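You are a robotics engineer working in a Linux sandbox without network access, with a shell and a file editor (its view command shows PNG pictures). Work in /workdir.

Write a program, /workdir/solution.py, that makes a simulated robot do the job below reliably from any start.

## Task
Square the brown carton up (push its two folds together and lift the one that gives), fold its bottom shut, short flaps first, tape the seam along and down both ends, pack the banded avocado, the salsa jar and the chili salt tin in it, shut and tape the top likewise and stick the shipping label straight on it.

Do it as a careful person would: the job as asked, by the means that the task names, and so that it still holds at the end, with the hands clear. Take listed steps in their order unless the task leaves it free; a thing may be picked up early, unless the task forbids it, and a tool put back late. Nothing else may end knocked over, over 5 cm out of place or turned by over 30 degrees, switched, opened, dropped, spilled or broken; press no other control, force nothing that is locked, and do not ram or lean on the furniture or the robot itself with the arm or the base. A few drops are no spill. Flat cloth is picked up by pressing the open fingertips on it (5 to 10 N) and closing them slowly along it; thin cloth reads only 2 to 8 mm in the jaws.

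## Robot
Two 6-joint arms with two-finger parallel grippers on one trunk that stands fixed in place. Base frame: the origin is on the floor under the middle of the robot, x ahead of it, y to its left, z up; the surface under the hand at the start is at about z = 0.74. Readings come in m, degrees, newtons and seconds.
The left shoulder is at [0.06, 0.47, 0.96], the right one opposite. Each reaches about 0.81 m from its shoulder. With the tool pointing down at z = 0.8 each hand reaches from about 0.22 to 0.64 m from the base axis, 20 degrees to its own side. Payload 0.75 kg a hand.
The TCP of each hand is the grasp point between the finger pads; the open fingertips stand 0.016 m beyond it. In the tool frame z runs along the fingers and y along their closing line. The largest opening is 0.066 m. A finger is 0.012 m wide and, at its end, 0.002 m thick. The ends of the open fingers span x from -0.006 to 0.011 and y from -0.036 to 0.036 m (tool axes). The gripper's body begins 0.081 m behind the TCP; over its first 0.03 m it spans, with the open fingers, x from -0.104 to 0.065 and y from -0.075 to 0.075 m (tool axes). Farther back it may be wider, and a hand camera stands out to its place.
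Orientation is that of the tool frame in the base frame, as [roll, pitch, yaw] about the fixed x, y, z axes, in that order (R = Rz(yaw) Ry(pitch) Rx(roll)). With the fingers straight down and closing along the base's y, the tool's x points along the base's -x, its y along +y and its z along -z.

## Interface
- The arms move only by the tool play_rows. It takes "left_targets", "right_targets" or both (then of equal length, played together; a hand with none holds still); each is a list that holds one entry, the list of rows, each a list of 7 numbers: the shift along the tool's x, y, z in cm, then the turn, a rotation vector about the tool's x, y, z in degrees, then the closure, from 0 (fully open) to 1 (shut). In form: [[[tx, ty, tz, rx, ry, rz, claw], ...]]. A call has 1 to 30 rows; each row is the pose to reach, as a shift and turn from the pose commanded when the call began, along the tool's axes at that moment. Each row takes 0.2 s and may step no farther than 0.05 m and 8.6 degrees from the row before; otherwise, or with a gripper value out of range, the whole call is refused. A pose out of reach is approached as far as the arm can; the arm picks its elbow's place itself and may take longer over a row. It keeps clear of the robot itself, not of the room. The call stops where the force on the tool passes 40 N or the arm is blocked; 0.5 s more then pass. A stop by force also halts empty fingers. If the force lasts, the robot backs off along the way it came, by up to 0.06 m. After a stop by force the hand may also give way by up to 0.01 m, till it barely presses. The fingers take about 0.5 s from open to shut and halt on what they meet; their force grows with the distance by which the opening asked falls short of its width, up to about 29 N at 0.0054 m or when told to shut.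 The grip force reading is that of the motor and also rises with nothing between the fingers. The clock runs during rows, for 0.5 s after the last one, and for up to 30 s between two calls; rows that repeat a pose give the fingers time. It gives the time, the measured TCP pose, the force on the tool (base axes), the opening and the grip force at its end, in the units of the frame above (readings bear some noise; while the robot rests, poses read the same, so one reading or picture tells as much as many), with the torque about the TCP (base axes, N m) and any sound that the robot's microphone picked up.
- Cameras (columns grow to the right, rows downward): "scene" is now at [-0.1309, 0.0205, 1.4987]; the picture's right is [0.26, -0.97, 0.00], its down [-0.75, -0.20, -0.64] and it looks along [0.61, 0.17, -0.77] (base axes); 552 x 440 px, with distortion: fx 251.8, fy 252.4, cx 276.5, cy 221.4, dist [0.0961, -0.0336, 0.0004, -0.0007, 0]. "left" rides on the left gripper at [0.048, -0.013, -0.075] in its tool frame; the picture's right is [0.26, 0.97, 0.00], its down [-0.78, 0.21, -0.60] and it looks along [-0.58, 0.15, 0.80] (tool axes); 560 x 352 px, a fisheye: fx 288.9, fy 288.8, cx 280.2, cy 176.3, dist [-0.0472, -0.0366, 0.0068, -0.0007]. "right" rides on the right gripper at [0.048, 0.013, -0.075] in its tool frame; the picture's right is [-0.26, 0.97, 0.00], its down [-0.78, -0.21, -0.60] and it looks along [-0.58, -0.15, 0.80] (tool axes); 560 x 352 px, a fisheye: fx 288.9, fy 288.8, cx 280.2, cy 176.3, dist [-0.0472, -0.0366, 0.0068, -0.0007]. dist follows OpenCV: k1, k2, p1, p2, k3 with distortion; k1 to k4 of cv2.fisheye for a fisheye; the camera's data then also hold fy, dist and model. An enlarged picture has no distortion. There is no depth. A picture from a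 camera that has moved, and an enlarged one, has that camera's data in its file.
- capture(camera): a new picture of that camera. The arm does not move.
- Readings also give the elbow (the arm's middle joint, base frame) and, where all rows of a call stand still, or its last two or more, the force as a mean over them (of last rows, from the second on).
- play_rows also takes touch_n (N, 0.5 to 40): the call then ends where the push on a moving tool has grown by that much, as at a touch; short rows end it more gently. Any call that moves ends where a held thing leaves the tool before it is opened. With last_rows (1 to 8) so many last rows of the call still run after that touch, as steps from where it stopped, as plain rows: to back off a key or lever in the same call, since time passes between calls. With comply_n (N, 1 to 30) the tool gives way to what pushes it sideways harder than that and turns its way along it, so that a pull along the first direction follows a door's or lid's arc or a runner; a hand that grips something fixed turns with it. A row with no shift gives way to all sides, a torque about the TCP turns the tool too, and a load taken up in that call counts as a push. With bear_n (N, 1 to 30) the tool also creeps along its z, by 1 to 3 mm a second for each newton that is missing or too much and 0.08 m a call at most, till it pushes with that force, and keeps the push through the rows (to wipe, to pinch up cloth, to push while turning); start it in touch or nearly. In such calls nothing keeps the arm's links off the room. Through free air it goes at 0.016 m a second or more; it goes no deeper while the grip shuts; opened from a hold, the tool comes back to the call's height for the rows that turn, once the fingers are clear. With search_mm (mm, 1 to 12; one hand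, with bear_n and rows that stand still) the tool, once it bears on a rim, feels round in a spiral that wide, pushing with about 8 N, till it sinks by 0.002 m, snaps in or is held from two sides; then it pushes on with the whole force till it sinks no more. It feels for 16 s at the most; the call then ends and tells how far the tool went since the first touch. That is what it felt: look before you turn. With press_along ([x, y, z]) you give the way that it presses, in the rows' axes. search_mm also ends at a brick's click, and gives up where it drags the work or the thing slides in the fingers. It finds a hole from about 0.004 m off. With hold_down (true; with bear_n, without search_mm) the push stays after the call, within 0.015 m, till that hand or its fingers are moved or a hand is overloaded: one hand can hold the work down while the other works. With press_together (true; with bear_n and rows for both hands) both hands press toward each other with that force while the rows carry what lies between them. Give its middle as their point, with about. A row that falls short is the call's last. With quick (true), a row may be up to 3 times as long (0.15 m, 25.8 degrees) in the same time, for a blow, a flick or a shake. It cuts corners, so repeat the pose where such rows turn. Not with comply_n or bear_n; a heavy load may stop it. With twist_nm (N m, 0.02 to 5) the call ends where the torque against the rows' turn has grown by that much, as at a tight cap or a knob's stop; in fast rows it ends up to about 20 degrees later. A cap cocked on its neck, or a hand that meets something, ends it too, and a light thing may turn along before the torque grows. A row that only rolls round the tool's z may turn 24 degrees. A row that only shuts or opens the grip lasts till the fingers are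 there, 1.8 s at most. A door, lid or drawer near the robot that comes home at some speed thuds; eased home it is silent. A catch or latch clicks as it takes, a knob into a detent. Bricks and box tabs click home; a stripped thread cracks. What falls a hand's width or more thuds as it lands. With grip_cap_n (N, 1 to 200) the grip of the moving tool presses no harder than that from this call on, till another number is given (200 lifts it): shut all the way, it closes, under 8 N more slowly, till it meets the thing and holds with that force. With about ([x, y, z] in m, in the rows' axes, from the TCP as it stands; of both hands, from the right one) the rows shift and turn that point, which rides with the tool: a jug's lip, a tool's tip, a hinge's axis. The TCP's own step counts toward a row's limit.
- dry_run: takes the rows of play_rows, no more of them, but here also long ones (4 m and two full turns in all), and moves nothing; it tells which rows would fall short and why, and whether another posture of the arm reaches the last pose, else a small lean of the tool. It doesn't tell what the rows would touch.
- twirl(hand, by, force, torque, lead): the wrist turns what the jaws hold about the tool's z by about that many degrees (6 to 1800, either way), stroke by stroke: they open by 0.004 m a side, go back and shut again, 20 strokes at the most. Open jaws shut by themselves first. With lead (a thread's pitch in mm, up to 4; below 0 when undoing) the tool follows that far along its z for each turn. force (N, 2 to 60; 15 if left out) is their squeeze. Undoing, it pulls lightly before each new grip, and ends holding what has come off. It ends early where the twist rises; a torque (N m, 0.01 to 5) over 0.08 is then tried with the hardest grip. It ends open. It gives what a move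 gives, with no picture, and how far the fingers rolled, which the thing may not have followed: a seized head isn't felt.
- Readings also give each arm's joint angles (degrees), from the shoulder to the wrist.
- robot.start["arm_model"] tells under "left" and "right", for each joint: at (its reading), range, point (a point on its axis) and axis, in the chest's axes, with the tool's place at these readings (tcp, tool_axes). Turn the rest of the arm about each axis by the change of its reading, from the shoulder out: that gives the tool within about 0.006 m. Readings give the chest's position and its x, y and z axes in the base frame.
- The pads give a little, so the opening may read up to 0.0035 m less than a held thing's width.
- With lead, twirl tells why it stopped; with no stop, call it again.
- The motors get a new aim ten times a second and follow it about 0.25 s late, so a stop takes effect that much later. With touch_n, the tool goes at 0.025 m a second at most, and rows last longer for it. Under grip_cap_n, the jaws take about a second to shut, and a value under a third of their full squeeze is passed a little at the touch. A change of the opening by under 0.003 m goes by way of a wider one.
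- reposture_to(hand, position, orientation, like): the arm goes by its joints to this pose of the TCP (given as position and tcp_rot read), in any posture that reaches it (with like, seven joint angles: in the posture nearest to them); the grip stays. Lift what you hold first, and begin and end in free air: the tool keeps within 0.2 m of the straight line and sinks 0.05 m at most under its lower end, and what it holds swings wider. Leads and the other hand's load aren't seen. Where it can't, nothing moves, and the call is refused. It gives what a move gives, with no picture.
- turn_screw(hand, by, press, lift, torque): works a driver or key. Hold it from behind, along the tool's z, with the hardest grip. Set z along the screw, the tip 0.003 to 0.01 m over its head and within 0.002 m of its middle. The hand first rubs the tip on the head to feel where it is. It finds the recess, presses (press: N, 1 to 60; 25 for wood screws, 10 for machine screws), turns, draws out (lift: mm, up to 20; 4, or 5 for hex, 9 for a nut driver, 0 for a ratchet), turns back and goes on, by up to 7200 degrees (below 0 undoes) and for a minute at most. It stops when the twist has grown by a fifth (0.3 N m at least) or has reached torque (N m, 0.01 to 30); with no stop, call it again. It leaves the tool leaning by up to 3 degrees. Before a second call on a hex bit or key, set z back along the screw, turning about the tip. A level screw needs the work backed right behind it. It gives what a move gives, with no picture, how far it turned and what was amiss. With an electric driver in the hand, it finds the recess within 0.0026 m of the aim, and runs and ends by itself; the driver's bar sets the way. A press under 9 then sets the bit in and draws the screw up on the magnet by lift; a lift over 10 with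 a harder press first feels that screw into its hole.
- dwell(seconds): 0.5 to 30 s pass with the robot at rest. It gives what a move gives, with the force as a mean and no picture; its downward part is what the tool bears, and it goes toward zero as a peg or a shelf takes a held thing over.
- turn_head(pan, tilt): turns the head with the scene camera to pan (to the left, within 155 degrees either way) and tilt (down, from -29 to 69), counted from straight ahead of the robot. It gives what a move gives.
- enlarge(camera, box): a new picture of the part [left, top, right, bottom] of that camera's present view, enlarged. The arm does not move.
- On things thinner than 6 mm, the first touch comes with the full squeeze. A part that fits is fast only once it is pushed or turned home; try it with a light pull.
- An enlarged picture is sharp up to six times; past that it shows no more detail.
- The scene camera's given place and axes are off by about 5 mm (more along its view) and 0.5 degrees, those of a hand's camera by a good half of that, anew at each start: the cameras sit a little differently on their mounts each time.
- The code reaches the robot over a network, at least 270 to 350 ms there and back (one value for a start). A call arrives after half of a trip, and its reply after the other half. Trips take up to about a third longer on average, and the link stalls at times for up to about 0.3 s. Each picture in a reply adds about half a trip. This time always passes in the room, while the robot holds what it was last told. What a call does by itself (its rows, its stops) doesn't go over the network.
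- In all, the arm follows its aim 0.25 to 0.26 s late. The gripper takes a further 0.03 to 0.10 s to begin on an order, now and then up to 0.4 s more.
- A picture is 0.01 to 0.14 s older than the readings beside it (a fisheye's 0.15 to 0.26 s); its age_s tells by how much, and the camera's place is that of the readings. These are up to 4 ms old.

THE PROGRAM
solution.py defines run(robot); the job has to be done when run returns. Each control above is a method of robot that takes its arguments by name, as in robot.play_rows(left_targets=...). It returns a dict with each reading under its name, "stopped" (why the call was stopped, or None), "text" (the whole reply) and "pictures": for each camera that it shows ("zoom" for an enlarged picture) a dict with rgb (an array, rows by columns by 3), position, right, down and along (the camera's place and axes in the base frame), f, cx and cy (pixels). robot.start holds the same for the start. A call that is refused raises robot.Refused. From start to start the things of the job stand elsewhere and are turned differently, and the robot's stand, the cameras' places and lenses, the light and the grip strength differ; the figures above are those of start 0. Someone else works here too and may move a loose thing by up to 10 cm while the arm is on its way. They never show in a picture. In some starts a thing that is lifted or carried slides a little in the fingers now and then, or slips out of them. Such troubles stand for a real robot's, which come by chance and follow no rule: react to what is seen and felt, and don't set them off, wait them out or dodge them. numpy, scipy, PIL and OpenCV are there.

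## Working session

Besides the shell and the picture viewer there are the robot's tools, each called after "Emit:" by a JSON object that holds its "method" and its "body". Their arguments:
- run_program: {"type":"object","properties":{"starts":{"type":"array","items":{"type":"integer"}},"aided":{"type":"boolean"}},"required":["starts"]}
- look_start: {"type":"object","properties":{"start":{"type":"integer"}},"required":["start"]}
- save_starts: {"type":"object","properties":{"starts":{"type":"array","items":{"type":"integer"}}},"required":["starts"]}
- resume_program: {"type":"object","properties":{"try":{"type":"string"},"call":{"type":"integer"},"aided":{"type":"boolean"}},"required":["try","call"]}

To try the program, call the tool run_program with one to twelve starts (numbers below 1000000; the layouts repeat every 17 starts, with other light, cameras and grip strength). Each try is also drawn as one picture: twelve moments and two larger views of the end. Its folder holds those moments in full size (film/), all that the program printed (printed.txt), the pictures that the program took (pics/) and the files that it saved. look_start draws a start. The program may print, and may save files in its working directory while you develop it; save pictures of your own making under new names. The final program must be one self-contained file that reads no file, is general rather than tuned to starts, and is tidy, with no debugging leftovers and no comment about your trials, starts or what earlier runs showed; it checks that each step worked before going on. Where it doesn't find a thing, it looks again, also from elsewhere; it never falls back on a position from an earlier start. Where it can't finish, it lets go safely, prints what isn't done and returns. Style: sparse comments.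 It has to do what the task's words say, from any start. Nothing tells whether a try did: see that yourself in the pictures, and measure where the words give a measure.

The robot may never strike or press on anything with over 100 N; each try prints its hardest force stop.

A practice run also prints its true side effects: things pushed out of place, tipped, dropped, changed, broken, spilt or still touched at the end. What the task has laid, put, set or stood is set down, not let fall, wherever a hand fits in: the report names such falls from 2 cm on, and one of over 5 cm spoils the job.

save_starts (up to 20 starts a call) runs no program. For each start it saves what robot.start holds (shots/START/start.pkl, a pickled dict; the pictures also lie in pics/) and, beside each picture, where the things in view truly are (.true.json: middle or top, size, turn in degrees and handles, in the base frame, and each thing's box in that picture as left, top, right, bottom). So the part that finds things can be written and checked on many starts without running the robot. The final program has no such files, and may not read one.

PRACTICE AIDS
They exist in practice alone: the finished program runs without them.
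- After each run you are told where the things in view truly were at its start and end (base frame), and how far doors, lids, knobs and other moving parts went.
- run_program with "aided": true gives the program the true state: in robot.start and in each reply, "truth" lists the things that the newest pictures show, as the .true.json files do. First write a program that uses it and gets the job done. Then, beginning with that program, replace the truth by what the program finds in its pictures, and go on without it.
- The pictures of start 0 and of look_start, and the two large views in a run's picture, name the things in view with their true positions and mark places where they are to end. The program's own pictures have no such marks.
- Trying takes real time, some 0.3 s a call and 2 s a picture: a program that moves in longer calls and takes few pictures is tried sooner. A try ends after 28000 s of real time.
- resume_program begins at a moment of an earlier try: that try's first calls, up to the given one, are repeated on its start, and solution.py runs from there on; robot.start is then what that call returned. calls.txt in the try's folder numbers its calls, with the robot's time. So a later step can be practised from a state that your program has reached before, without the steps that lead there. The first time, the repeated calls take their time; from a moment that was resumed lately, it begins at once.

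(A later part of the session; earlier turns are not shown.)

```bash
cd /workdir && ls && wc -l src/*.py && cat mk.sh && cat dev/t.py
```

```text
__pycache__
dev
dry.py
dryall.sh
last.sh
lg.sh
mk.sh
pics
runs
shots
show.sh
solution.py
src
start0
sumup.sh
tmp
  469 src/10_core.py
   59 src/20_camera.py
  101 src/30_calib.py
  117 src/40_sight.py
  125 src/45_carton.py
  126 src/50_scene.py
  189 src/55_square.py
  144 src/60_flaps.py
  196 src/65_tape.py
  101 src/70_flip.py
  149 src/75_goods.py
   64 src/80_label.py
   43 src/90_job.py
   77 src/dev.py
 1960 total
#!/bin/bash
cd /workdir; cat src/[0-9]*.py src/dev.py dev/aid.py > tmp/sol.py; cat tmp/sol.py ${1:-dev/t.py} > solution.py; python3 -m py_compile solution.py && python3 -m pyflakes solution.py 2>/dev/null | grep -v redefinition | head
def run(robot): job(robot)
```

```bash
cd /workdir && cat src/10_core.py src/20_camera.py
```

```text
import copy
from collections import namedtuple

import cv2
import numpy as np
from scipy.optimize import least_squares
from scipy.spatial.transform import Rotation

X, Y, Z = np.eye(3)
HANDS = ('left', 'right')
TABLE, CEILING = 0.74, 0.84
TIP = np.array([0.0038, 0, 0.0163])
JAWS = 0.066


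class Failed(Exception):
    pass


# ---------------------------------------------------------------- geometry

def vec(*v):
    return np.array(v, float)


def norm(v):
    return float(np.linalg.norm(v))


def unit(v):
    return np.asarray(v, float) / norm(v)


def turn(rotvec):
    return Rotation.from_rotvec(rotvec, degrees=True).as_matrix()


def rotvec(R):
    return Rotation.from_matrix(R).as_rotvec(degrees=True)


def rz(angle):
    return turn(Z * angle)


def cos(angle):
    return np.cos(np.radians(angle))


def sin(angle):
    return np.sin(np.radians(angle))


def heading(v):
    return float(np.degrees(np.arctan2(v[1], v[0])))


def wrap(angle, period=360):
    return (angle + period / 2) % period - period / 2


def soft(error, scale):
    """Residuals that count less and less beyond scale."""
    return error / (1 + (error / scale) ** 2) ** 0.25


def tool(azimuth, tilt, roll=0):
    """Fingers lean by tilt from straight down toward azimuth; at roll 0 they close level."""
    return rz(azimuth) @ turn(-Y * tilt) @ np.diag([-1., 1, -1]) @ rz(roll)


def at_tip(point, R, gap=None, push=None):
    return np.asarray(point, float) - R @ TIP, R, gap, push


# ---------------------------------------------------------------- arms

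SHOULDER = {'left': vec(0.06, 0.47, 0.96), 'right': vec(0.06, -0.47, 0.96)}
SENSE = {'left': vec(-1, 1, 1, -1, 1, -1), 'right': np.ones(6)}
LOW, HIGH = vec(-175, -104, 2, -175, -105, -175), vec(175, 70, 178, 175, 126, 175)
STIFFNESS, FRICTION = vec(75, 260, 260, 55, 110, 20), vec(0.05, 0.7, 0.5, 0.2, 0.2, 0.15)
UPPER_ARM, FOREARM, HAND = vec(0.05955, 0, 0.3), 0.3, 0.1996
FLANGE = turn(Y * 90)
ASIDE, PARKED = vec(0, -30, 115), vec(0, -30, 115, 0, 85, 0)


def forward(hand, q):
    """TCP, tool axes and Jacobian at the joint angles q."""
    q = q * SENSE[hand]
    waist = rz(q[0])
    fore = waist @ turn(Y * (q[1] + q[2] - 90))
    rolled = fore @ turn(X * q[3])
    bent = rolled @ turn(Y * q[4])
    base = SHOULDER[hand]
    elbow = base + waist @ turn(Y * q[1]) @ UPPER_ARM
    wrist = elbow + fore[:, 0] * FOREARM
    p = wrist + bent[:, 0] * HAND
    axes = np.array([Z, waist[:, 1], waist[:, 1], fore[:, 0], rolled[:, 1], bent[:, 0]])
    arms = p - np.array([base, base, elbow, wrist, wrist, wrist])
    return p, bent @ turn(X * q[5]) @ FLANGE, np.c_[np.cross(axes, arms), axes].T * SENSE[hand]


def inverse(hand, p, R, near=None):
    """Joint angles for a pose (the wrist posture nearest to near), or None beyond reach."""
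    d = p - R[:, 2] * HAND - SHOULDER[hand]
    upper, span = norm(UPPER_ARM), norm(d)
    if not 0.05 < span < upper + FOREARM:
        return None
    crank = np.degrees(np.arctan2(UPPER_ARM[0], UPPER_ARM[2]))
    inner = np.degrees(np.arccos((upper ** 2 + FOREARM ** 2 - span ** 2) / (2 * upper * FOREARM)))
    lift = np.degrees(np.arctan2(np.hypot(d[0], d[1]), d[2])
                      - np.arccos((upper ** 2 + span ** 2 - FOREARM ** 2) / (2 * upper * span)))
    arm = [heading(d), lift - crank, 180 - inner + crank]
    M = (rz(arm[0]) @ turn(Y * (arm[1] + arm[2] - 90))).T @ R @ FLANGE.T
    a, b, c = np.degrees([np.arctan2(M[1, 0], -M[2, 0]), np.arccos(np.clip(M[0, 0], -1, 1)),
                          np.arctan2(M[0, 1], M[0, 2])])
    q = vec(*arm, a, b, c) * SENSE[hand]
    return q if near is None else min(q, flipped(q), key=lambda q: np.abs(q - near).sum())


def flipped(q):
    return vec(*q[:3], wrap(q[3] + 180), -q[4], wrap(q[5] + 180))


def in_range(q, margin=0):
    return q is not None and (q > LOW + margin).all() and (q < HIGH - margin).all()


def between(a, b, t):
    return a[0] + t * (b[0] - a[0]), a[1] @ turn(t * rotvec(a[1].T @ b[1]))


def joint_way(hand, a, b):
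    """Poses on the straight way between the joint angles a and b."""
    fine = [forward(hand, a + t * (b - a))[:2] for t in np.linspace(0, 1, 21)]
    rows = max(max(norm(q - p) / 0.034, norm(rotvec(R.T @ S)) / 6.5) for (p, R), (q, S) in zip(fine, fine[1:]))
    return [forward(hand, a + t * (b - a))[:2] for t in np.linspace(0, 1, int(20 * rows) + 2)[1:]]


def posture(hand, way, now=None):
    """The first joint angles with which the arm follows way best, and its least margin (degrees) on it."""
    poses = way[:1]
    for a, b in zip(way, way[1:]):
        n = int(max(norm(b[0] - a[0]) / 0.04, norm(rotvec(a[1].T @ b[1])) / 10)) + 1
        poses += [between(a, b, k / n) for k in range(1, n + 1)]
    plain = [inverse(hand, *pose[:2]) for pose in poses]
    if any(q is None for q in plain):
        return None, -180
    options = []
    for first in (plain[0], flipped(plain[0])):
        qs = [first]
        for q in plain[1:]:
            qs.append(min(q, flipped(q), key=lambda q: np.abs(q - qs[-1]).sum()))
        qs = np.array(qs)
        jump = np.abs(np.diff(qs, axis=0)).max(initial=0)
        options.append((first, min((qs - LOW).min(), (HIGH - qs).min(), qs[:, 2].min() - 12, 60 - jump)))
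    return max(options, key=lambda o: o[1] if now is None else min(o[1], 15) - np.abs(o[0] - now).max() / 100)


def lattice(*spans):
    """Points (m) that fill a box given by its three spans in mm."""
    ticks = [np.linspace(a, b, int(np.ceil(abs(b - a) / 16)) + 1) for a, b in spans]
    return np.stack(np.meshgrid(*ticks), -1).reshape(-1, 3) / 1000


HAND_BODY = np.vstack([lattice((-18, 18), (-76, 76), (-70, -100)), lattice((45, 65), (-23, 23), (-65, -85)),
                       lattice((-80, -55), (-21, 21), (-86, -86)), lattice((-110, -80), (-21, 21), (-92, -138)),
                       lattice((-35, 35), (-35, 35), (-110, -190))])
FINGER = np.vstack([lattice(xs, ys, (z, z)) for xs, ys, z in (
    ((-1.5, 9.1), (0.7, 0.7), 16.3), ((-6.5, 11.4), (2, 7.5), 2), ((-11.6, 13.6), (3, 14), -12),
    ((-19, 20), (4, 18), -30), ((-26, 26), (5, 22), -48))])


def hand_points(p, R, gap=None):
    finger = FINGER + Y * (JAWS if gap is None else gap) / 2
    return p + np.vstack([HAND_BODY, finger, finger * vec(1, -1, 1)]) @ R.T


def stretch(hand, p, R):
    return norm(p - R[:, 2] * HAND - SHOULDER[hand])


def within_reach(hand, p, R, most=0.585):
    while stretch(hand, p, R) > most:
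        p = p + unit((SHOULDER[hand] - p + R[:, 2] * HAND) * vec(1, 1, 0)) * 0.005
    return p, R


def box_distance(excess):
    return np.linalg.norm(np.maximum(excess, 0), axis=-1) + np.minimum(excess.max(-1), 0)


class Block:
    """A box whose upright edges may be rounded."""

    def __init__(self, centre, axes, size, rounding=0):
        self.centre, self.axes, self.half, self.rounding = centre, axes, np.asarray(size) / 2, rounding
        self.top = centre[2] + np.abs(axes[2]) @ self.half

    def distance(self, points):
        d = np.abs((points - self.centre) @ self.axes) - self.half
        return box_distance(np.stack([box_distance(d[..., :2] + self.rounding) - self.rounding, d[..., 2]], -1))


TABLE_TOP = Block(vec(0.5, 0, TABLE - 0.1), np.eye(3), (1, 2, 0.2))


def sag_torque(hand, q):
    """Joint torques of that part of the arm's weight which its motors leave uncompensated."""
    p, R, J = forward(hand, q)
    waist, wrist = rz(q[0] * SENSE[hand][0]), p - R[:, 2] * HAND
    elbow = SHOULDER[hand] + waist @ turn(Y * q[1]) @ UPPER_ARM
    pivots = np.array([SHOULDER[hand]] * 2 + [elbow] + [wrist] * 3)
    masses = ((0.46, 0.6 * elbow + 0.4 * SHOULDER[hand], 2), (0.42, 0.62 * wrist + 0.38 * elbow, 3),
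              (0.48, wrist + R[:, 2] * 0.11, 6))
    return sum(9.81 * m * (np.cross(c - pivots, Z) * J[3:].T).sum(1) * (np.arange(6) < n) for m, c, n in masses)


class Arm:
    """Where an arm is wanted (goal, jaws, push) and what its soft joints have to be told for that."""

    def __init__(self, hand):
        self.hand, self.offset, self.drag, self.trim = hand, np.zeros(6), np.zeros(6), np.zeros(6)
        self.push, self.load, self.lever = np.zeros(3), (0, np.zeros(3)), TIP
        self.held = np.zeros((0, 3))
        self.goal = self.command = self.jaws = self.q = self.aim = None

    def told(self, q, push):
        p, R, J = forward(self.hand, q)
        weight = Z * 9.81 * self.load[0]
        wrench = np.r_[push + weight, np.cross(R @ self.lever, push) + np.cross(R @ self.load[1], weight)]
        aim = q + np.degrees((J.T @ wrench + sag_torque(self.hand, q)) / STIFFNESS) + self.trim
        if self.aim is not None:
            self.drag = np.clip(self.drag + 12 * (aim - self.aim), -FRICTION, FRICTION)
        self.q, self.aim = q, aim
        return np.clip(aim + self.drag - self.offset, LOW + 1, HIGH - 1)


class Rig:
    """The two arms in true coordinates."""

    def __init__(self, robot):
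        self.robot, self.reply, self.sounds = robot, robot.start, []
        self.tallest, self.side = TABLE_TOP, -0.68
        self.arms = {h: Arm(h) for h in HANDS}
        self.adopt(*HANDS)
        for h, arm in self.arms.items():
            arm.jaws = self.gap(h)

    def call(self, name, **args):
        reply = getattr(self.robot, name)(**args)
        if 'left_position' in reply:
            self.reply = reply
        self.sounds += (reply.get('heard') or '').split(', ')
        return reply

    def reading(self, hand):
        R = Rotation.from_euler('xyz', self.reply[hand + '_tcp_rot'], degrees=True).as_matrix()
        return np.array(self.reply[hand + '_position']), R

    def joints(self, hand):
        coarse = np.delete(np.array(self.reply[hand + '_joint angles'], float), 2)
        p, R, J = forward(hand, coarse)
        seen_p, seen_R = self.reading(hand)
        error = np.r_[seen_p - p, np.radians(rotvec(seen_R @ R.T)) * 0.05]
        J = J * vec(1, 1, 1, 0.05, 0.05, 0.05)[:, None]
        return coarse + np.degrees(np.linalg.solve(J.T @ J + 1e-2 * np.eye(6), J.T @ error))

    def pose(self, hand):
        return forward(hand, self.joints(hand) + self.arms[hand].offset)[:2]

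    def tip(self, hand):
        p, R = self.pose(hand)
        return p + R @ TIP

    def goal(self, hand):
        return self.arms[hand].goal

    def force(self, hand):
        return np.array(self.reply[hand + '_contact_force'])

    def gap(self, hand):
        return self.reply[hand + '_finger_gap']

    def holds(self, hand, width, tolerance=0.009):
        return abs(self.gap(hand) - width) < tolerance

    def adopt(self, *hands):
        """After a stop the robot holds the measured poses as its commands."""
        for hand, arm in ((h, self.arms[h]) for h in hands):
            arm.command, arm.goal, arm.push = self.reading(hand), self.pose(hand), np.zeros(3)
            arm.q, arm.aim, arm.drag = self.joints(hand) + arm.offset, None, np.zeros(6)

    def reposture(self, hand, p, R, like=None):
        arm, q = self.arms[hand], inverse(hand, p, R, like)
        if not in_range(q):
            raise Failed(f'the {hand} hand cannot reach {np.round(p, 2)}')
        before, arm.trim, arm.push = (arm.command, arm.goal, arm.q), np.zeros(6), np.zeros(3)
        q = arm.told(q, arm.push)
        arm.command, arm.goal = forward(hand, q)[:2], (np.array(p, float), R)
        angles = Rotation.from_matrix(arm.command[1]).as_euler('xyz', degrees=True)
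        try:
            trouble = self.call('reposture_to', hand=hand, position=arm.command[0].tolist(), orientation=angles.tolist(),
                                like=np.insert(q, 2, 0).tolist())['stopped']
        except self.robot.Refused as refusal:
            arm.command, arm.goal, arm.q = before
            raise Failed(f'the {hand} arm found no way ({refusal})')
        if trouble:
            self.adopt(*HANDS)
            raise Failed(f'the {hand} arm was stopped on its way')

    def body(self, hand, way):
        """Points of the hand and of what it holds, in all the poses of way."""
        return np.vstack([np.vstack([hand_points(*pose[:3]), pose[0] + self.arms[hand].held @ pose[1].T]) for pose in way])

    def raised(self, hand, p, R):
        """The pose lifted over everything on the table; far from the carton less, if that is hard on the wrist."""
        points = self.body(hand, [(p, R)])
        high, low = (within_reach(hand, p + Z * max(0, top - points[:, 2].min()), R, 0.596)
                     for top in (max(CEILING + 0.015, self.tallest.top + 0.027), CEILING + 0.015))
        points[:, 2] = self.tallest.centre[2]
        return low if self.tallest.distance(points).min() > 0.05 and posture(hand, [high, (p, R)])[1] < 0 else high

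    def route(self, hand, q):
        """Stops on the way to the joint angles q that keep the hand high and off the wall; the wrist flips aside."""
        now, best = self.arms[hand].q, (-1, None)
        leaves, arrivals = ([[]] + [[end + by] for by in (vec(40, 0, 0, 0, 0, 0), vec(0, -25, 0, 0, 0, 0))] for end in (now, q))
        asides = [[]] * int(now[4] * q[4] > 0) \
            + [[np.r_[ASIDE + X * waist, wrist] for wrist in (now[3:], q[3:])] for waist in (0, 20, 40)]
        for stops in sorted((leave + aside + arrive + [q] for aside in asides for leave in leaves for arrive in arrivals),
                            key=len):
            points = self.body(hand, [pose for a, b in zip([now] + stops, stops) for pose in joint_way(hand, a, b)])
            room = min(points[:, 2].min() - CEILING, points[:, 1].min() - self.side,
                       self.tallest.distance(points).min() - 0.02)
            if room > best[0] + 0.003:
                best = room, stops
            if room > 0:
                break
        return best[1]

    def swing(self, hand, q):
        arm, stops = self.arms[hand], self.route(hand, q)
        arm.trim = np.zeros(6)
        for stop in stops:
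            if arm.q[4] * stop[4] < 0:
                straight = arm.q + (stop - arm.q) * arm.q[4] / (arm.q[4] - stop[4])
                before, after = (np.r_[straight[:4], 15 * np.sign(a[4]), straight[5]] for a in (arm.q, stop))
                self.follow(hand, before)
                self.reposture(hand, *forward(hand, after)[:2], after)
            self.follow(hand, stop)

    def follow(self, hand, q):
        arm = self.arms[hand]
        self.play({hand: [(*pose, arm.jaws, np.zeros(3)) for pose in joint_way(hand, arm.q, q)]})
        if np.abs(self.joints(hand) + arm.offset - q).max() > 12:
            self.reposture(hand, *forward(hand, q)[:2], q)

    def rise(self, hand):
        p, R = self.raised(hand, *self.goal(hand))
        if norm(p - self.goal(hand)[0]) > 0.001 or self.arms[hand].push.any():
            self.move(**{hand: (p, R)})

    def enter(self, hand, way):
        """Goes over everything to the first pose of way, in the posture that suits the rest of it."""
        q, margin = posture(hand, [self.raised(hand, *way[0][:2])] + way, self.arms[hand].q)
        if margin < 0:
            raise Failed(f'the {hand} hand cannot work at {np.round(way[0][0], 2)}')
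        self.rise(hand)
        self.swing(hand, q)
        self.move(**{hand: way[0]})

    def park(self, *hands):
        for hand in hands:
            if np.abs(self.arms[hand].q - PARKED).max() > 1:
                self.rise(hand)
                self.swing(hand, PARKED)

    def commands(self, rows):
        """What the arms are told for rows, split up where a step would be too long."""
        told = {h: [] for h in rows}
        for row in zip(*rows.values()):
            before = {h: self.arms[h].command for h in rows}
            for h, (p, R, jaws, push) in zip(rows, row):
                arm = self.arms[h]
                arm.goal, arm.jaws, arm.push = (p, R), jaws, push
                arm.command = forward(h, arm.told(inverse(h, *within_reach(h, p, R, 0.603), arm.q), push))[:2]
            n = 1 + int(max(max(norm(self.arms[h].command[0] - p) / 0.048, norm(rotvec(R.T @ self.arms[h].command[1])) / 8.3)
                            for h, (p, R) in before.items()))
            for h, arm in ((h, self.arms[h]) for h in rows):
                told[h] += [(*between(before[h], arm.command, k / n), arm.jaws) for k in range(1, n + 1)]
        return told

    def play(self, rows, **options):
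        """Plays rows of (TCP, axes, jaw gap, push) per hand; tells whether all of them ran."""
        for h in rows:
            for p, R, *_ in rows[h]:
                if stretch(h, p, R) > 0.62:
                    raise Failed(f'the {h} hand cannot reach {np.round(p, 2)}')
        start = {h: self.arms[h].command for h in rows}
        told = self.commands(rows)
        for first in range(0, len(next(iter(told.values()))), 30):
            args = {}
            for h in rows:
                p0, R0 = told[h][first - 1][:2] if first else start[h]
                args[h + '_targets'] = [[[*(R0.T @ (p - p0) * 100).tolist(), *rotvec(R0.T @ R).tolist(),
                                          float(np.clip(1 - jaws / JAWS, 0, 1))]
                                         for p, R, jaws in told[h][first:first + 30]]]
            reply = self.call('play_rows', **args, **options)
            if reply['stopped'] or 'out of reach' in reply['text'] or 'now the measured' in reply['text']:
                self.adopt(*(HANDS if reply['stopped'] else rows))
                return False
        return True

    def move(self, step=0.025, swing=6, rows=1, **args):
        """Straight moves through waypoints (TCP, axes, gap, push) per hand; None keeps the first three."""
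        ways = {h: args.pop(h) for h in HANDS if h in args}
        ways = {h: w if isinstance(w, list) else [w] for h, w in ways.items()}
        now = {h: (*self.goal(h), self.arms[h].jaws, self.arms[h].push) for h in ways}
        path = {h: [] for h in ways}
        for k in range(max(map(len, ways.values()))):
            then, n = {}, rows
            for h, way in ways.items():
                given = (*(way[k] if k < len(way) else ()), None, None, None, None)
                then[h] = [old if new is None else new for old, new in zip((*now[h][:3], np.zeros(3)), given)]
                n = max(n, np.ceil(norm(then[h][0] - now[h][0]) / step), np.ceil(norm(then[h][3] - now[h][3]) / 5),
                        np.ceil(norm(rotvec(now[h][1].T @ then[h][1])) / swing))
            for h in ways:
                (p0, R0, g0, f0), (p1, R1, g1, f1) = now[h], then[h]
                for t in np.arange(1, n + 1) / n:
                    path[h].append((p0 + t * (p1 - p0), R0 @ turn(t * rotvec(R0.T @ R1)),
                                    g0 + t * (g1 - g0), f0 + t * (f1 - f0)))
            now = then
        return self.play(path, **args)

    def shift(self, hand, by, push=None, **options):
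        return self.move(**{hand: (self.goal(hand)[0] + by, None, None, push)}, **options)

    def settle(self, *hands, tolerance=0.0015):
        """Trims the commands until hands that are in free air stand at their goals."""
        for _ in range(3):
            off = [h for h in hands if norm(self.goal(h)[0] - self.pose(h)[0]) > tolerance]
            for h in off:
                arm = self.arms[h]
                arm.trim += 0.8 * (arm.q - self.joints(h) - arm.offset)
            if not off or not self.move(**{h: () for h in off}):
                break

    def lag(self, hand):
        return self.goal(hand)[0] - self.pose(hand)[0]

    def feel(self, hand, way, force, most, step=0.004):
        """Steps along way until the hand gets no farther, then rests there with that force."""
        push = self.arms[hand].push
        for k in range(int(most / step)):
            before = self.pose(hand)[0]
            if not self.shift(hand, way * step, push, step=0.004) or k and (self.pose(hand)[0] - before) @ way < step / 4:
                self.shift(hand, -way * (self.lag(hand) @ way), push + way * force)
                return True
        return False

    def pinch(self, hand):
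        self.move(**{hand: (None, None, 0)}, rows=5)
        self.move(**{hand: ()}, rows=2)
        return self.gap(hand)

    def release(self, hand, gap=JAWS):
        arm = self.arms[hand]
        arm.load, arm.lever, arm.held = (0, np.zeros(3)), TIP, np.zeros((0, 3))
        self.move(**{hand: (None, None, gap)}, rows=4)

# ---------------------------------------------------------------- pictures

class View:
    def __init__(self, picture, correction=np.zeros(6)):
        self.data, self.rgb = picture, picture['rgb'].astype(np.float32)
        self.f, self.centre = picture['f'], vec(picture['cx'], picture['cy'])
        self.size = vec(*picture['rgb'].shape[1::-1])
        self.correct(correction)

    def correct(self, correction):
        d = self.data
        self.axes = turn(correction[:3]) @ np.c_[d['right'], d['down'], d['along']]
        self.origin = np.array(d['position']) + correction[3:]

    def project(self, points):
        """Pixels of points; lens distortion is left out, since only enlarged pictures are measured."""
        v = (np.asarray(points) - self.origin) @ self.axes
        return self.centre + self.f * v[..., :2] / v[..., 2:]

    def ray(self, pixels):
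        xy = (np.asarray(pixels, float) - self.centre) / self.f
        return np.concatenate([xy, np.ones_like(xy[..., :1])], -1) @ self.axes.T

    def lift(self, pixels, height):
        d = self.ray(pixels)
        return self.origin + d * (height - self.origin[2]) / d[..., 2:]

    def metres_per_pixel(self, point):
        return (point - self.origin) @ self.axes[:, 2] / self.f


def sample(image, pixels, border=cv2.BORDER_REPLICATE):
    flat = np.asarray(pixels, np.float32).reshape(1, -1, 2)
    parts = [cv2.remap(image, flat[:, i:i + 30000], None, cv2.INTER_LINEAR, borderMode=border)[0]
             for i in range(0, flat.shape[1], 30000)]
    return np.concatenate(parts).reshape(*np.shape(pixels)[:-1], *image.shape[2:])


class Eye:
    """The head camera, with the error of its mount taken out."""

    def __init__(self, rig):
        self.rig, self.correction = rig, np.zeros(6)
        rig.call('turn_head', pan=-10, tilt=48)
        self.whole = rig.call('capture', camera='scene')['pictures']['scene']

    def look(self, point, radius):
        w = self.whole
        v = (point - w['position']) @ np.c_[w['right'], w['down'], w['along']]
        xy = v[:2] / v[2]
        r2 = xy @ xy
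        middle = vec(w['cx'], w['cy']) + w['f'] * xy * (1 + w['dist'][0] * r2 + w['dist'][1] * r2 ** 2)
        size = vec(*w['rgb'].shape[1::-1])
        half = np.minimum(size / size[1] * radius * w['f'] / v[2], size / 2)
        middle = np.clip(middle, half, size - half)
        box = [int(round(c)) for c in (*(middle - half), *(middle + half))]
        return View(self.rig.call('enlarge', camera='scene', box=box)['pictures']['zoom'], self.correction)
```

```bash
cd /workdir && cat src/65_tape.py src/90_job.py
```

```text
# ---------------------------------------------------------------- the tape gun

GRIP, ROLLER, ROLLER_RADIUS = vec(-0.056, -0.0175, 0), vec(0.1415, -0.0505, 0), 0.012
GUN_BODY = np.vstack([lattice((-153, -33), (-28, -6), (-18, 18)), drum(55, (-29, 0, 29), 33.5, 7.5),
                      lattice((130, 153), (-62, -25), (-29, 29))])
GUN_HEIGHT, HANDLE = TABLE + 0.029, 0.0215


class Gun:
    """The gun in the right hand; its x runs from the handle to the roller, its z along the roll's axis."""

    def __init__(self, rig):
        self.rig = rig
        self.seat(tool(0, 52, 180).T, tool(0, 52, 180).T @ -GRIP)

    def seat(self, axes, origin):
        """Takes the gun's axes and origin in the tool frame."""
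        self.axes, self.origin, self.roller = axes, origin, origin + axes @ ROLLER

    def carry(self):
        arm = self.rig.arms['right']
        arm.load, arm.lever = (0.3, self.origin + self.axes @ X * 0.02), self.roller
        arm.held = self.origin + GUN_BODY @ self.axes.T

    def fit(self, view):
        """Finds the gun's seat in the fingers from its red hub and the dark end of its roller."""
        p, R = self.rig.pose('right')
        tone, size, grip = tones(view.rgb), view.metres_per_pixel(p), -self.axes.T @ self.origin
        marks = ((tone[..., 1], 0.25, 37, (33.5, 7.5), 25), (-tone[..., 0], 0.4, 12, (141.5, -50.5), 27))

        def score(tried, scale):
            turns, total = Rotation.from_rotvec(tried[:, :3], degrees=True).as_matrix(), 0
            for image, step, radius, centre, height in marks:
                image, rings = cv2.GaussianBlur(image, (0, 0), 0.5 * scale / size), []
                for r in (max(1, radius - 1500 * scale), radius + 1500 * scale):
                    local = (drum(r, (height,), *centre) - grip) @ turns.transpose(0, 2, 1) + tried[:, None, 3:]
                    rings.append(sample(image, view.project(p + local @ (R @ self.axes).T)))
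                total = total + np.tanh((rings[0] - rings[1]) / step).mean(1) / 2
            return total

        x, value = anneal(score, np.zeros(6), vec(0.7, 5, 0.5, 0.008, 0.001, 0.006),
                          (0.006, 0.005, 0.004, 0.003, 0.002, 0.0015, 0.0015))
        axes = self.axes @ turn(x[:3])
        self.seat(axes, self.axes @ x[3:] - axes @ grip)
        return value

    def pose(self, roller, travel, lean, push=None):
        """The hand's pose with the roller at a place and the handle leaning back from the upright."""
        R = np.c_[-Z, -travel, np.cross(Z, travel)] @ rz(-lean) @ self.axes.T
        return roller - R @ self.roller, R, 0, push


def gun_way(grip, yaw, axes):
    """Down to the grip of the lying gun; the hand turns a little off its line where the wrist would be at a limit."""
    ways = [[(grip + Z * 0.11, rz(yaw + off) @ axes.T), (grip + Z * 0.025, R), (grip, R)]
            for off in (0, 4, -4, 8, -8, 12, -12) for R in [rz(yaw + off) @ tool(0, 37, 180)]]
    return easiest('right', ways, 8)


def fetch_gun(scene):
    rig = scene.rig
    for _ in range(5):
        lying, gun = scene.find('tape gun'), Gun(rig)
        over, near, grasp = gun_way(lying.place + rz(lying.yaw) @ GRIP - Z * 0.003, lying.yaw, gun.axes)
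        rig.enter('right', [(*over, JAWS), near, grasp])
        if not scene.moved('tape gun', 0.012):
            rig.move(right=(near[0] + Z * 0.02, near[1]), step=0.015)
            rig.settle('right')
            rig.move(right=grasp, step=0.01)
            rig.pinch('right')
            if rig.holds('right', HANDLE, 0.005):
                gun.carry()
                rig.move(right=over, step=0.012)
                if rig.holds('right', HANDLE, 0.005):
                    scene.gun, scene.gun_home = gun, scene.gun_home or (lying.place, lying.yaw)
                    return gun
            rig.release('right')
            rig.move(right=over)
        rig.park('right')
    raise Failed('the tape gun could not be picked up')


def put_gun_down(scene, gun, centre, yaw):
    rig, lying = scene.rig, scene.things['tape gun']
    over, near, grasp = gun_way(centre - rz(yaw) @ gun.axes.T @ gun.origin, yaw, gun.axes)
    rig.enter('right', [over, near, grasp])
    rig.move(right=near, step=0.01)
    rig.arms['right'].load = (0, np.zeros(3))
    rig.move(right=(*grasp, None, -Z), step=0.004)
    rig.release('right')
    lying.place, lying.yaw, scene.gun = centre, yaw, None
    rig.move(right=[(near[0] + Z * 0.02,), over])


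def gun_aside(scene):
    """Place and yaw for the gun well out of the way, or None if it is no nearer than that."""
    place = vec(0.44, max(scene.rig.side + 0.115, -0.64), GUN_HEIGHT)
    return (place, 5) if scene.things['tape gun'].place[1] > place[1] + 0.025 else None


def tape_pose(gun, carton, along, up, lean, onward=0, down=0, across=0):
    """The roller's axis by along and up from the middle of the shut top, pushed toward the near end and down."""
    return gun.pose(carton.at(along, across, CARD + up), -carton.u, lean, -carton.u * onward - Z * down)


def tape_way(gun, carton):
    r, F, leg = ROLLER_RADIUS, 8, np.interp(carton.depth, (WALL, WALL + FLAP), (0.05, 0.058))
    wall = END + r
    stages = ([(wall + 0.025, -0.05, 15, 0, 0, -0.11), (wall + 0.025, -0.05, 15)],
              [(wall + 0.008, -0.048, 15), (wall, -0.036, 15, 10.5)],
              [(wall, 0.004, 15, 10.5), (wall, r + 0.012, 15, 3), (END - 0.018, r + 0.014, 14)],
              [(END - 0.02, r, 12, 0, F), (-0.01, r, 0, 1, F)],
              [(0.03 - END, r, -35, 0, F)],
              [(0.012 - END, r, -55, 0, F), (-END, r, -60, 0, 4), (-wall, 0.008, -66, 0, 1),
               (-wall - 0.003, -0.012, -66, 0, 1)],
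              [(-wall, -0.012, -66, -F, 1), (-wall, -leg, -66, -F, 1)],
              [(-wall, -leg - 0.004, -38, -F, 1)],
              [(-wall - 0.035, -leg - 0.004, -38), (-wall - 0.035, 0.04, -30)])
    return [[tape_pose(gun, carton, *step) for step in stage] for stage in stages]


def steady_pose(carton, over=0, force=0):
    return at_tip(carton.at(0.005, 0.04, CARD + over), tool(carton.yaw - 62, 60, -90), 0, -Z * force)


def sight_gun(scene, gun):
    """Shows the upright gun to the head camera, since it settles in the fingers as it turns."""
    rig, carton = scene.rig, scene.carton
    show = gun.pose(carton.at(0.104, -0.16) * vec(1, 1, 0) + Z * 0.89, rz(carton.yaw + 140)[:, 0], 0)
    rig.enter('right', [show] + sum(tape_way(gun, carton), []))
    for _ in range(2):
        p, R = rig.pose('right')
        seen = gun.fit(scene.eye.look(p + R @ (gun.origin + gun.axes @ X * 0.03), 0.13)) > 0.6
        gun.carry()
        if seen and rig.holds('right', HANDLE, 0.005):
            return True
    return False


def run_tape(rig, gun, carton):
    """Up the far end, along the seam and down the near end; tells whether tape was heard to run all the way."""
    ran = []
    for k, stage in enumerate(tape_way(gun, carton) if hold_flaps_shut(rig, carton) else []):
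        if k == 4:
            p = rig.goal('left')[0]
            rig.move(left=[(p + Z * 0.03,), (p + Z * 0.04 + carton.n * 0.2,)])
        rig.sounds = []
        if not rig.move(right=stage, step=0.02 if k in (0, 8) else 0.008, swing=4) or norm(rig.lag('right')) > 0.035:
            rig.move(right=(rig.pose('right')[0] + Z * 0.04,), step=0.01)
            break
        ran += [k] * ('rip' in rig.sounds)
        if k == 4:
            p, R, *_ = steady_pose(carton, 0.025)
            rig.move(left=[(p - R[:, 2] * vec(0.12, 0.12, 0) + Z * 0.02, R, 0), (p, R)])
            rig.move(left=steady_pose(carton, 0, 20), step=0.006)
    rig.shift('left', Z * 0.05)
    rig.park('left')
    return {2, 3, 6} <= set(ran)


def tape_shows(scene):
    """Whether the tape shows all along the seam and down the near end."""
    carton = scene.carton
    view = scene.eye.look(carton.at(-0.02, 0, -0.02), 0.14)
    points = [carton.at(along, 0, CARD) for along in np.linspace(-0.09, 0.09, 7)] + [carton.at(-END, 0, -0.018)]
    across = np.linspace(-0.015, 0.015, 7)[:, None] * carton.n
    seen = sample(tones(view.rgb), view.project(np.array(points)[:, None] + across)) - scene.wood
    return (np.median(seen[..., 1], 1) > 0.04).all()


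def tape_seam(scene, rest):
    """rest is the place and yaw at which the gun is laid down afterwards."""
    rig, carton = scene.rig, scene.carton
    for _ in range(3):
        gun = fetch_gun(scene)
        ran = sight_gun(scene, gun) and run_tape(rig, gun, carton)
        if rig.holds('right', HANDLE, 0.005):
            put_gun_down(scene, gun, *rest)
        else:
            rig.release('right')
        rig.park('right')
        scene.measure(dict.fromkeys(FLAPS, 90))
        if ran and tape_shows(scene):
            return
    raise Failed('the tape did not take')


def tape_bottom(scene):
    gun = scene.things['tape gun']
    tape_seam(scene, gun.place[1] > -0.5 and gun_aside(scene) or (gun.place, gun.yaw))


def tape_top(scene):
    tape_seam(scene, scene.gun_home)


# ---------------------------------------------------------------- the job

STEPS = (('squaring the carton up', square_up), ('turning its bottom up', turn_bottom_up),
         ('folding the bottom', fold_bottom), ('taping the bottom', tape_bottom), ('turning the carton over', turn_over),
         ('packing the goods', pack_goods), ('folding the top', fold_top), ('taping the top', tape_top),
         ('sticking the label on', stick_label))


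def set_up(robot):
    rig = Rig(robot)
    for hand in HANDS:
        rig.reposture(hand, *PARK[hand])
    eye = Eye(rig)
    calibrate(rig, eye)
    scene = Scene(rig, eye)
    scene.survey()
    return scene


def stand_down(scene):
    """Lays the gun back and takes the hands clear, as far as that can still be done."""
    rig = scene.rig
    for action in (lambda: rig.park('left'), lambda: scene.gun and put_gun_down(scene, scene.gun, *scene.gun_home),
                   lambda: rig.release('right'), lambda: rig.park('right')):
        try:
            action()
        except (Failed, rig.robot.Refused) as trouble:
            print('While letting go:', trouble)


def run(robot):
    scene, done = None, 0
    try:
        scene = set_up(robot)
        for _, step in STEPS:
            step(scene)
            done += 1
    except (Failed, robot.Refused) as trouble:
        print(f'Stopped, since {trouble}. Not done:', ', '.join(name for name, _ in STEPS[done:]))
        if scene:
            stand_down(scene)
```

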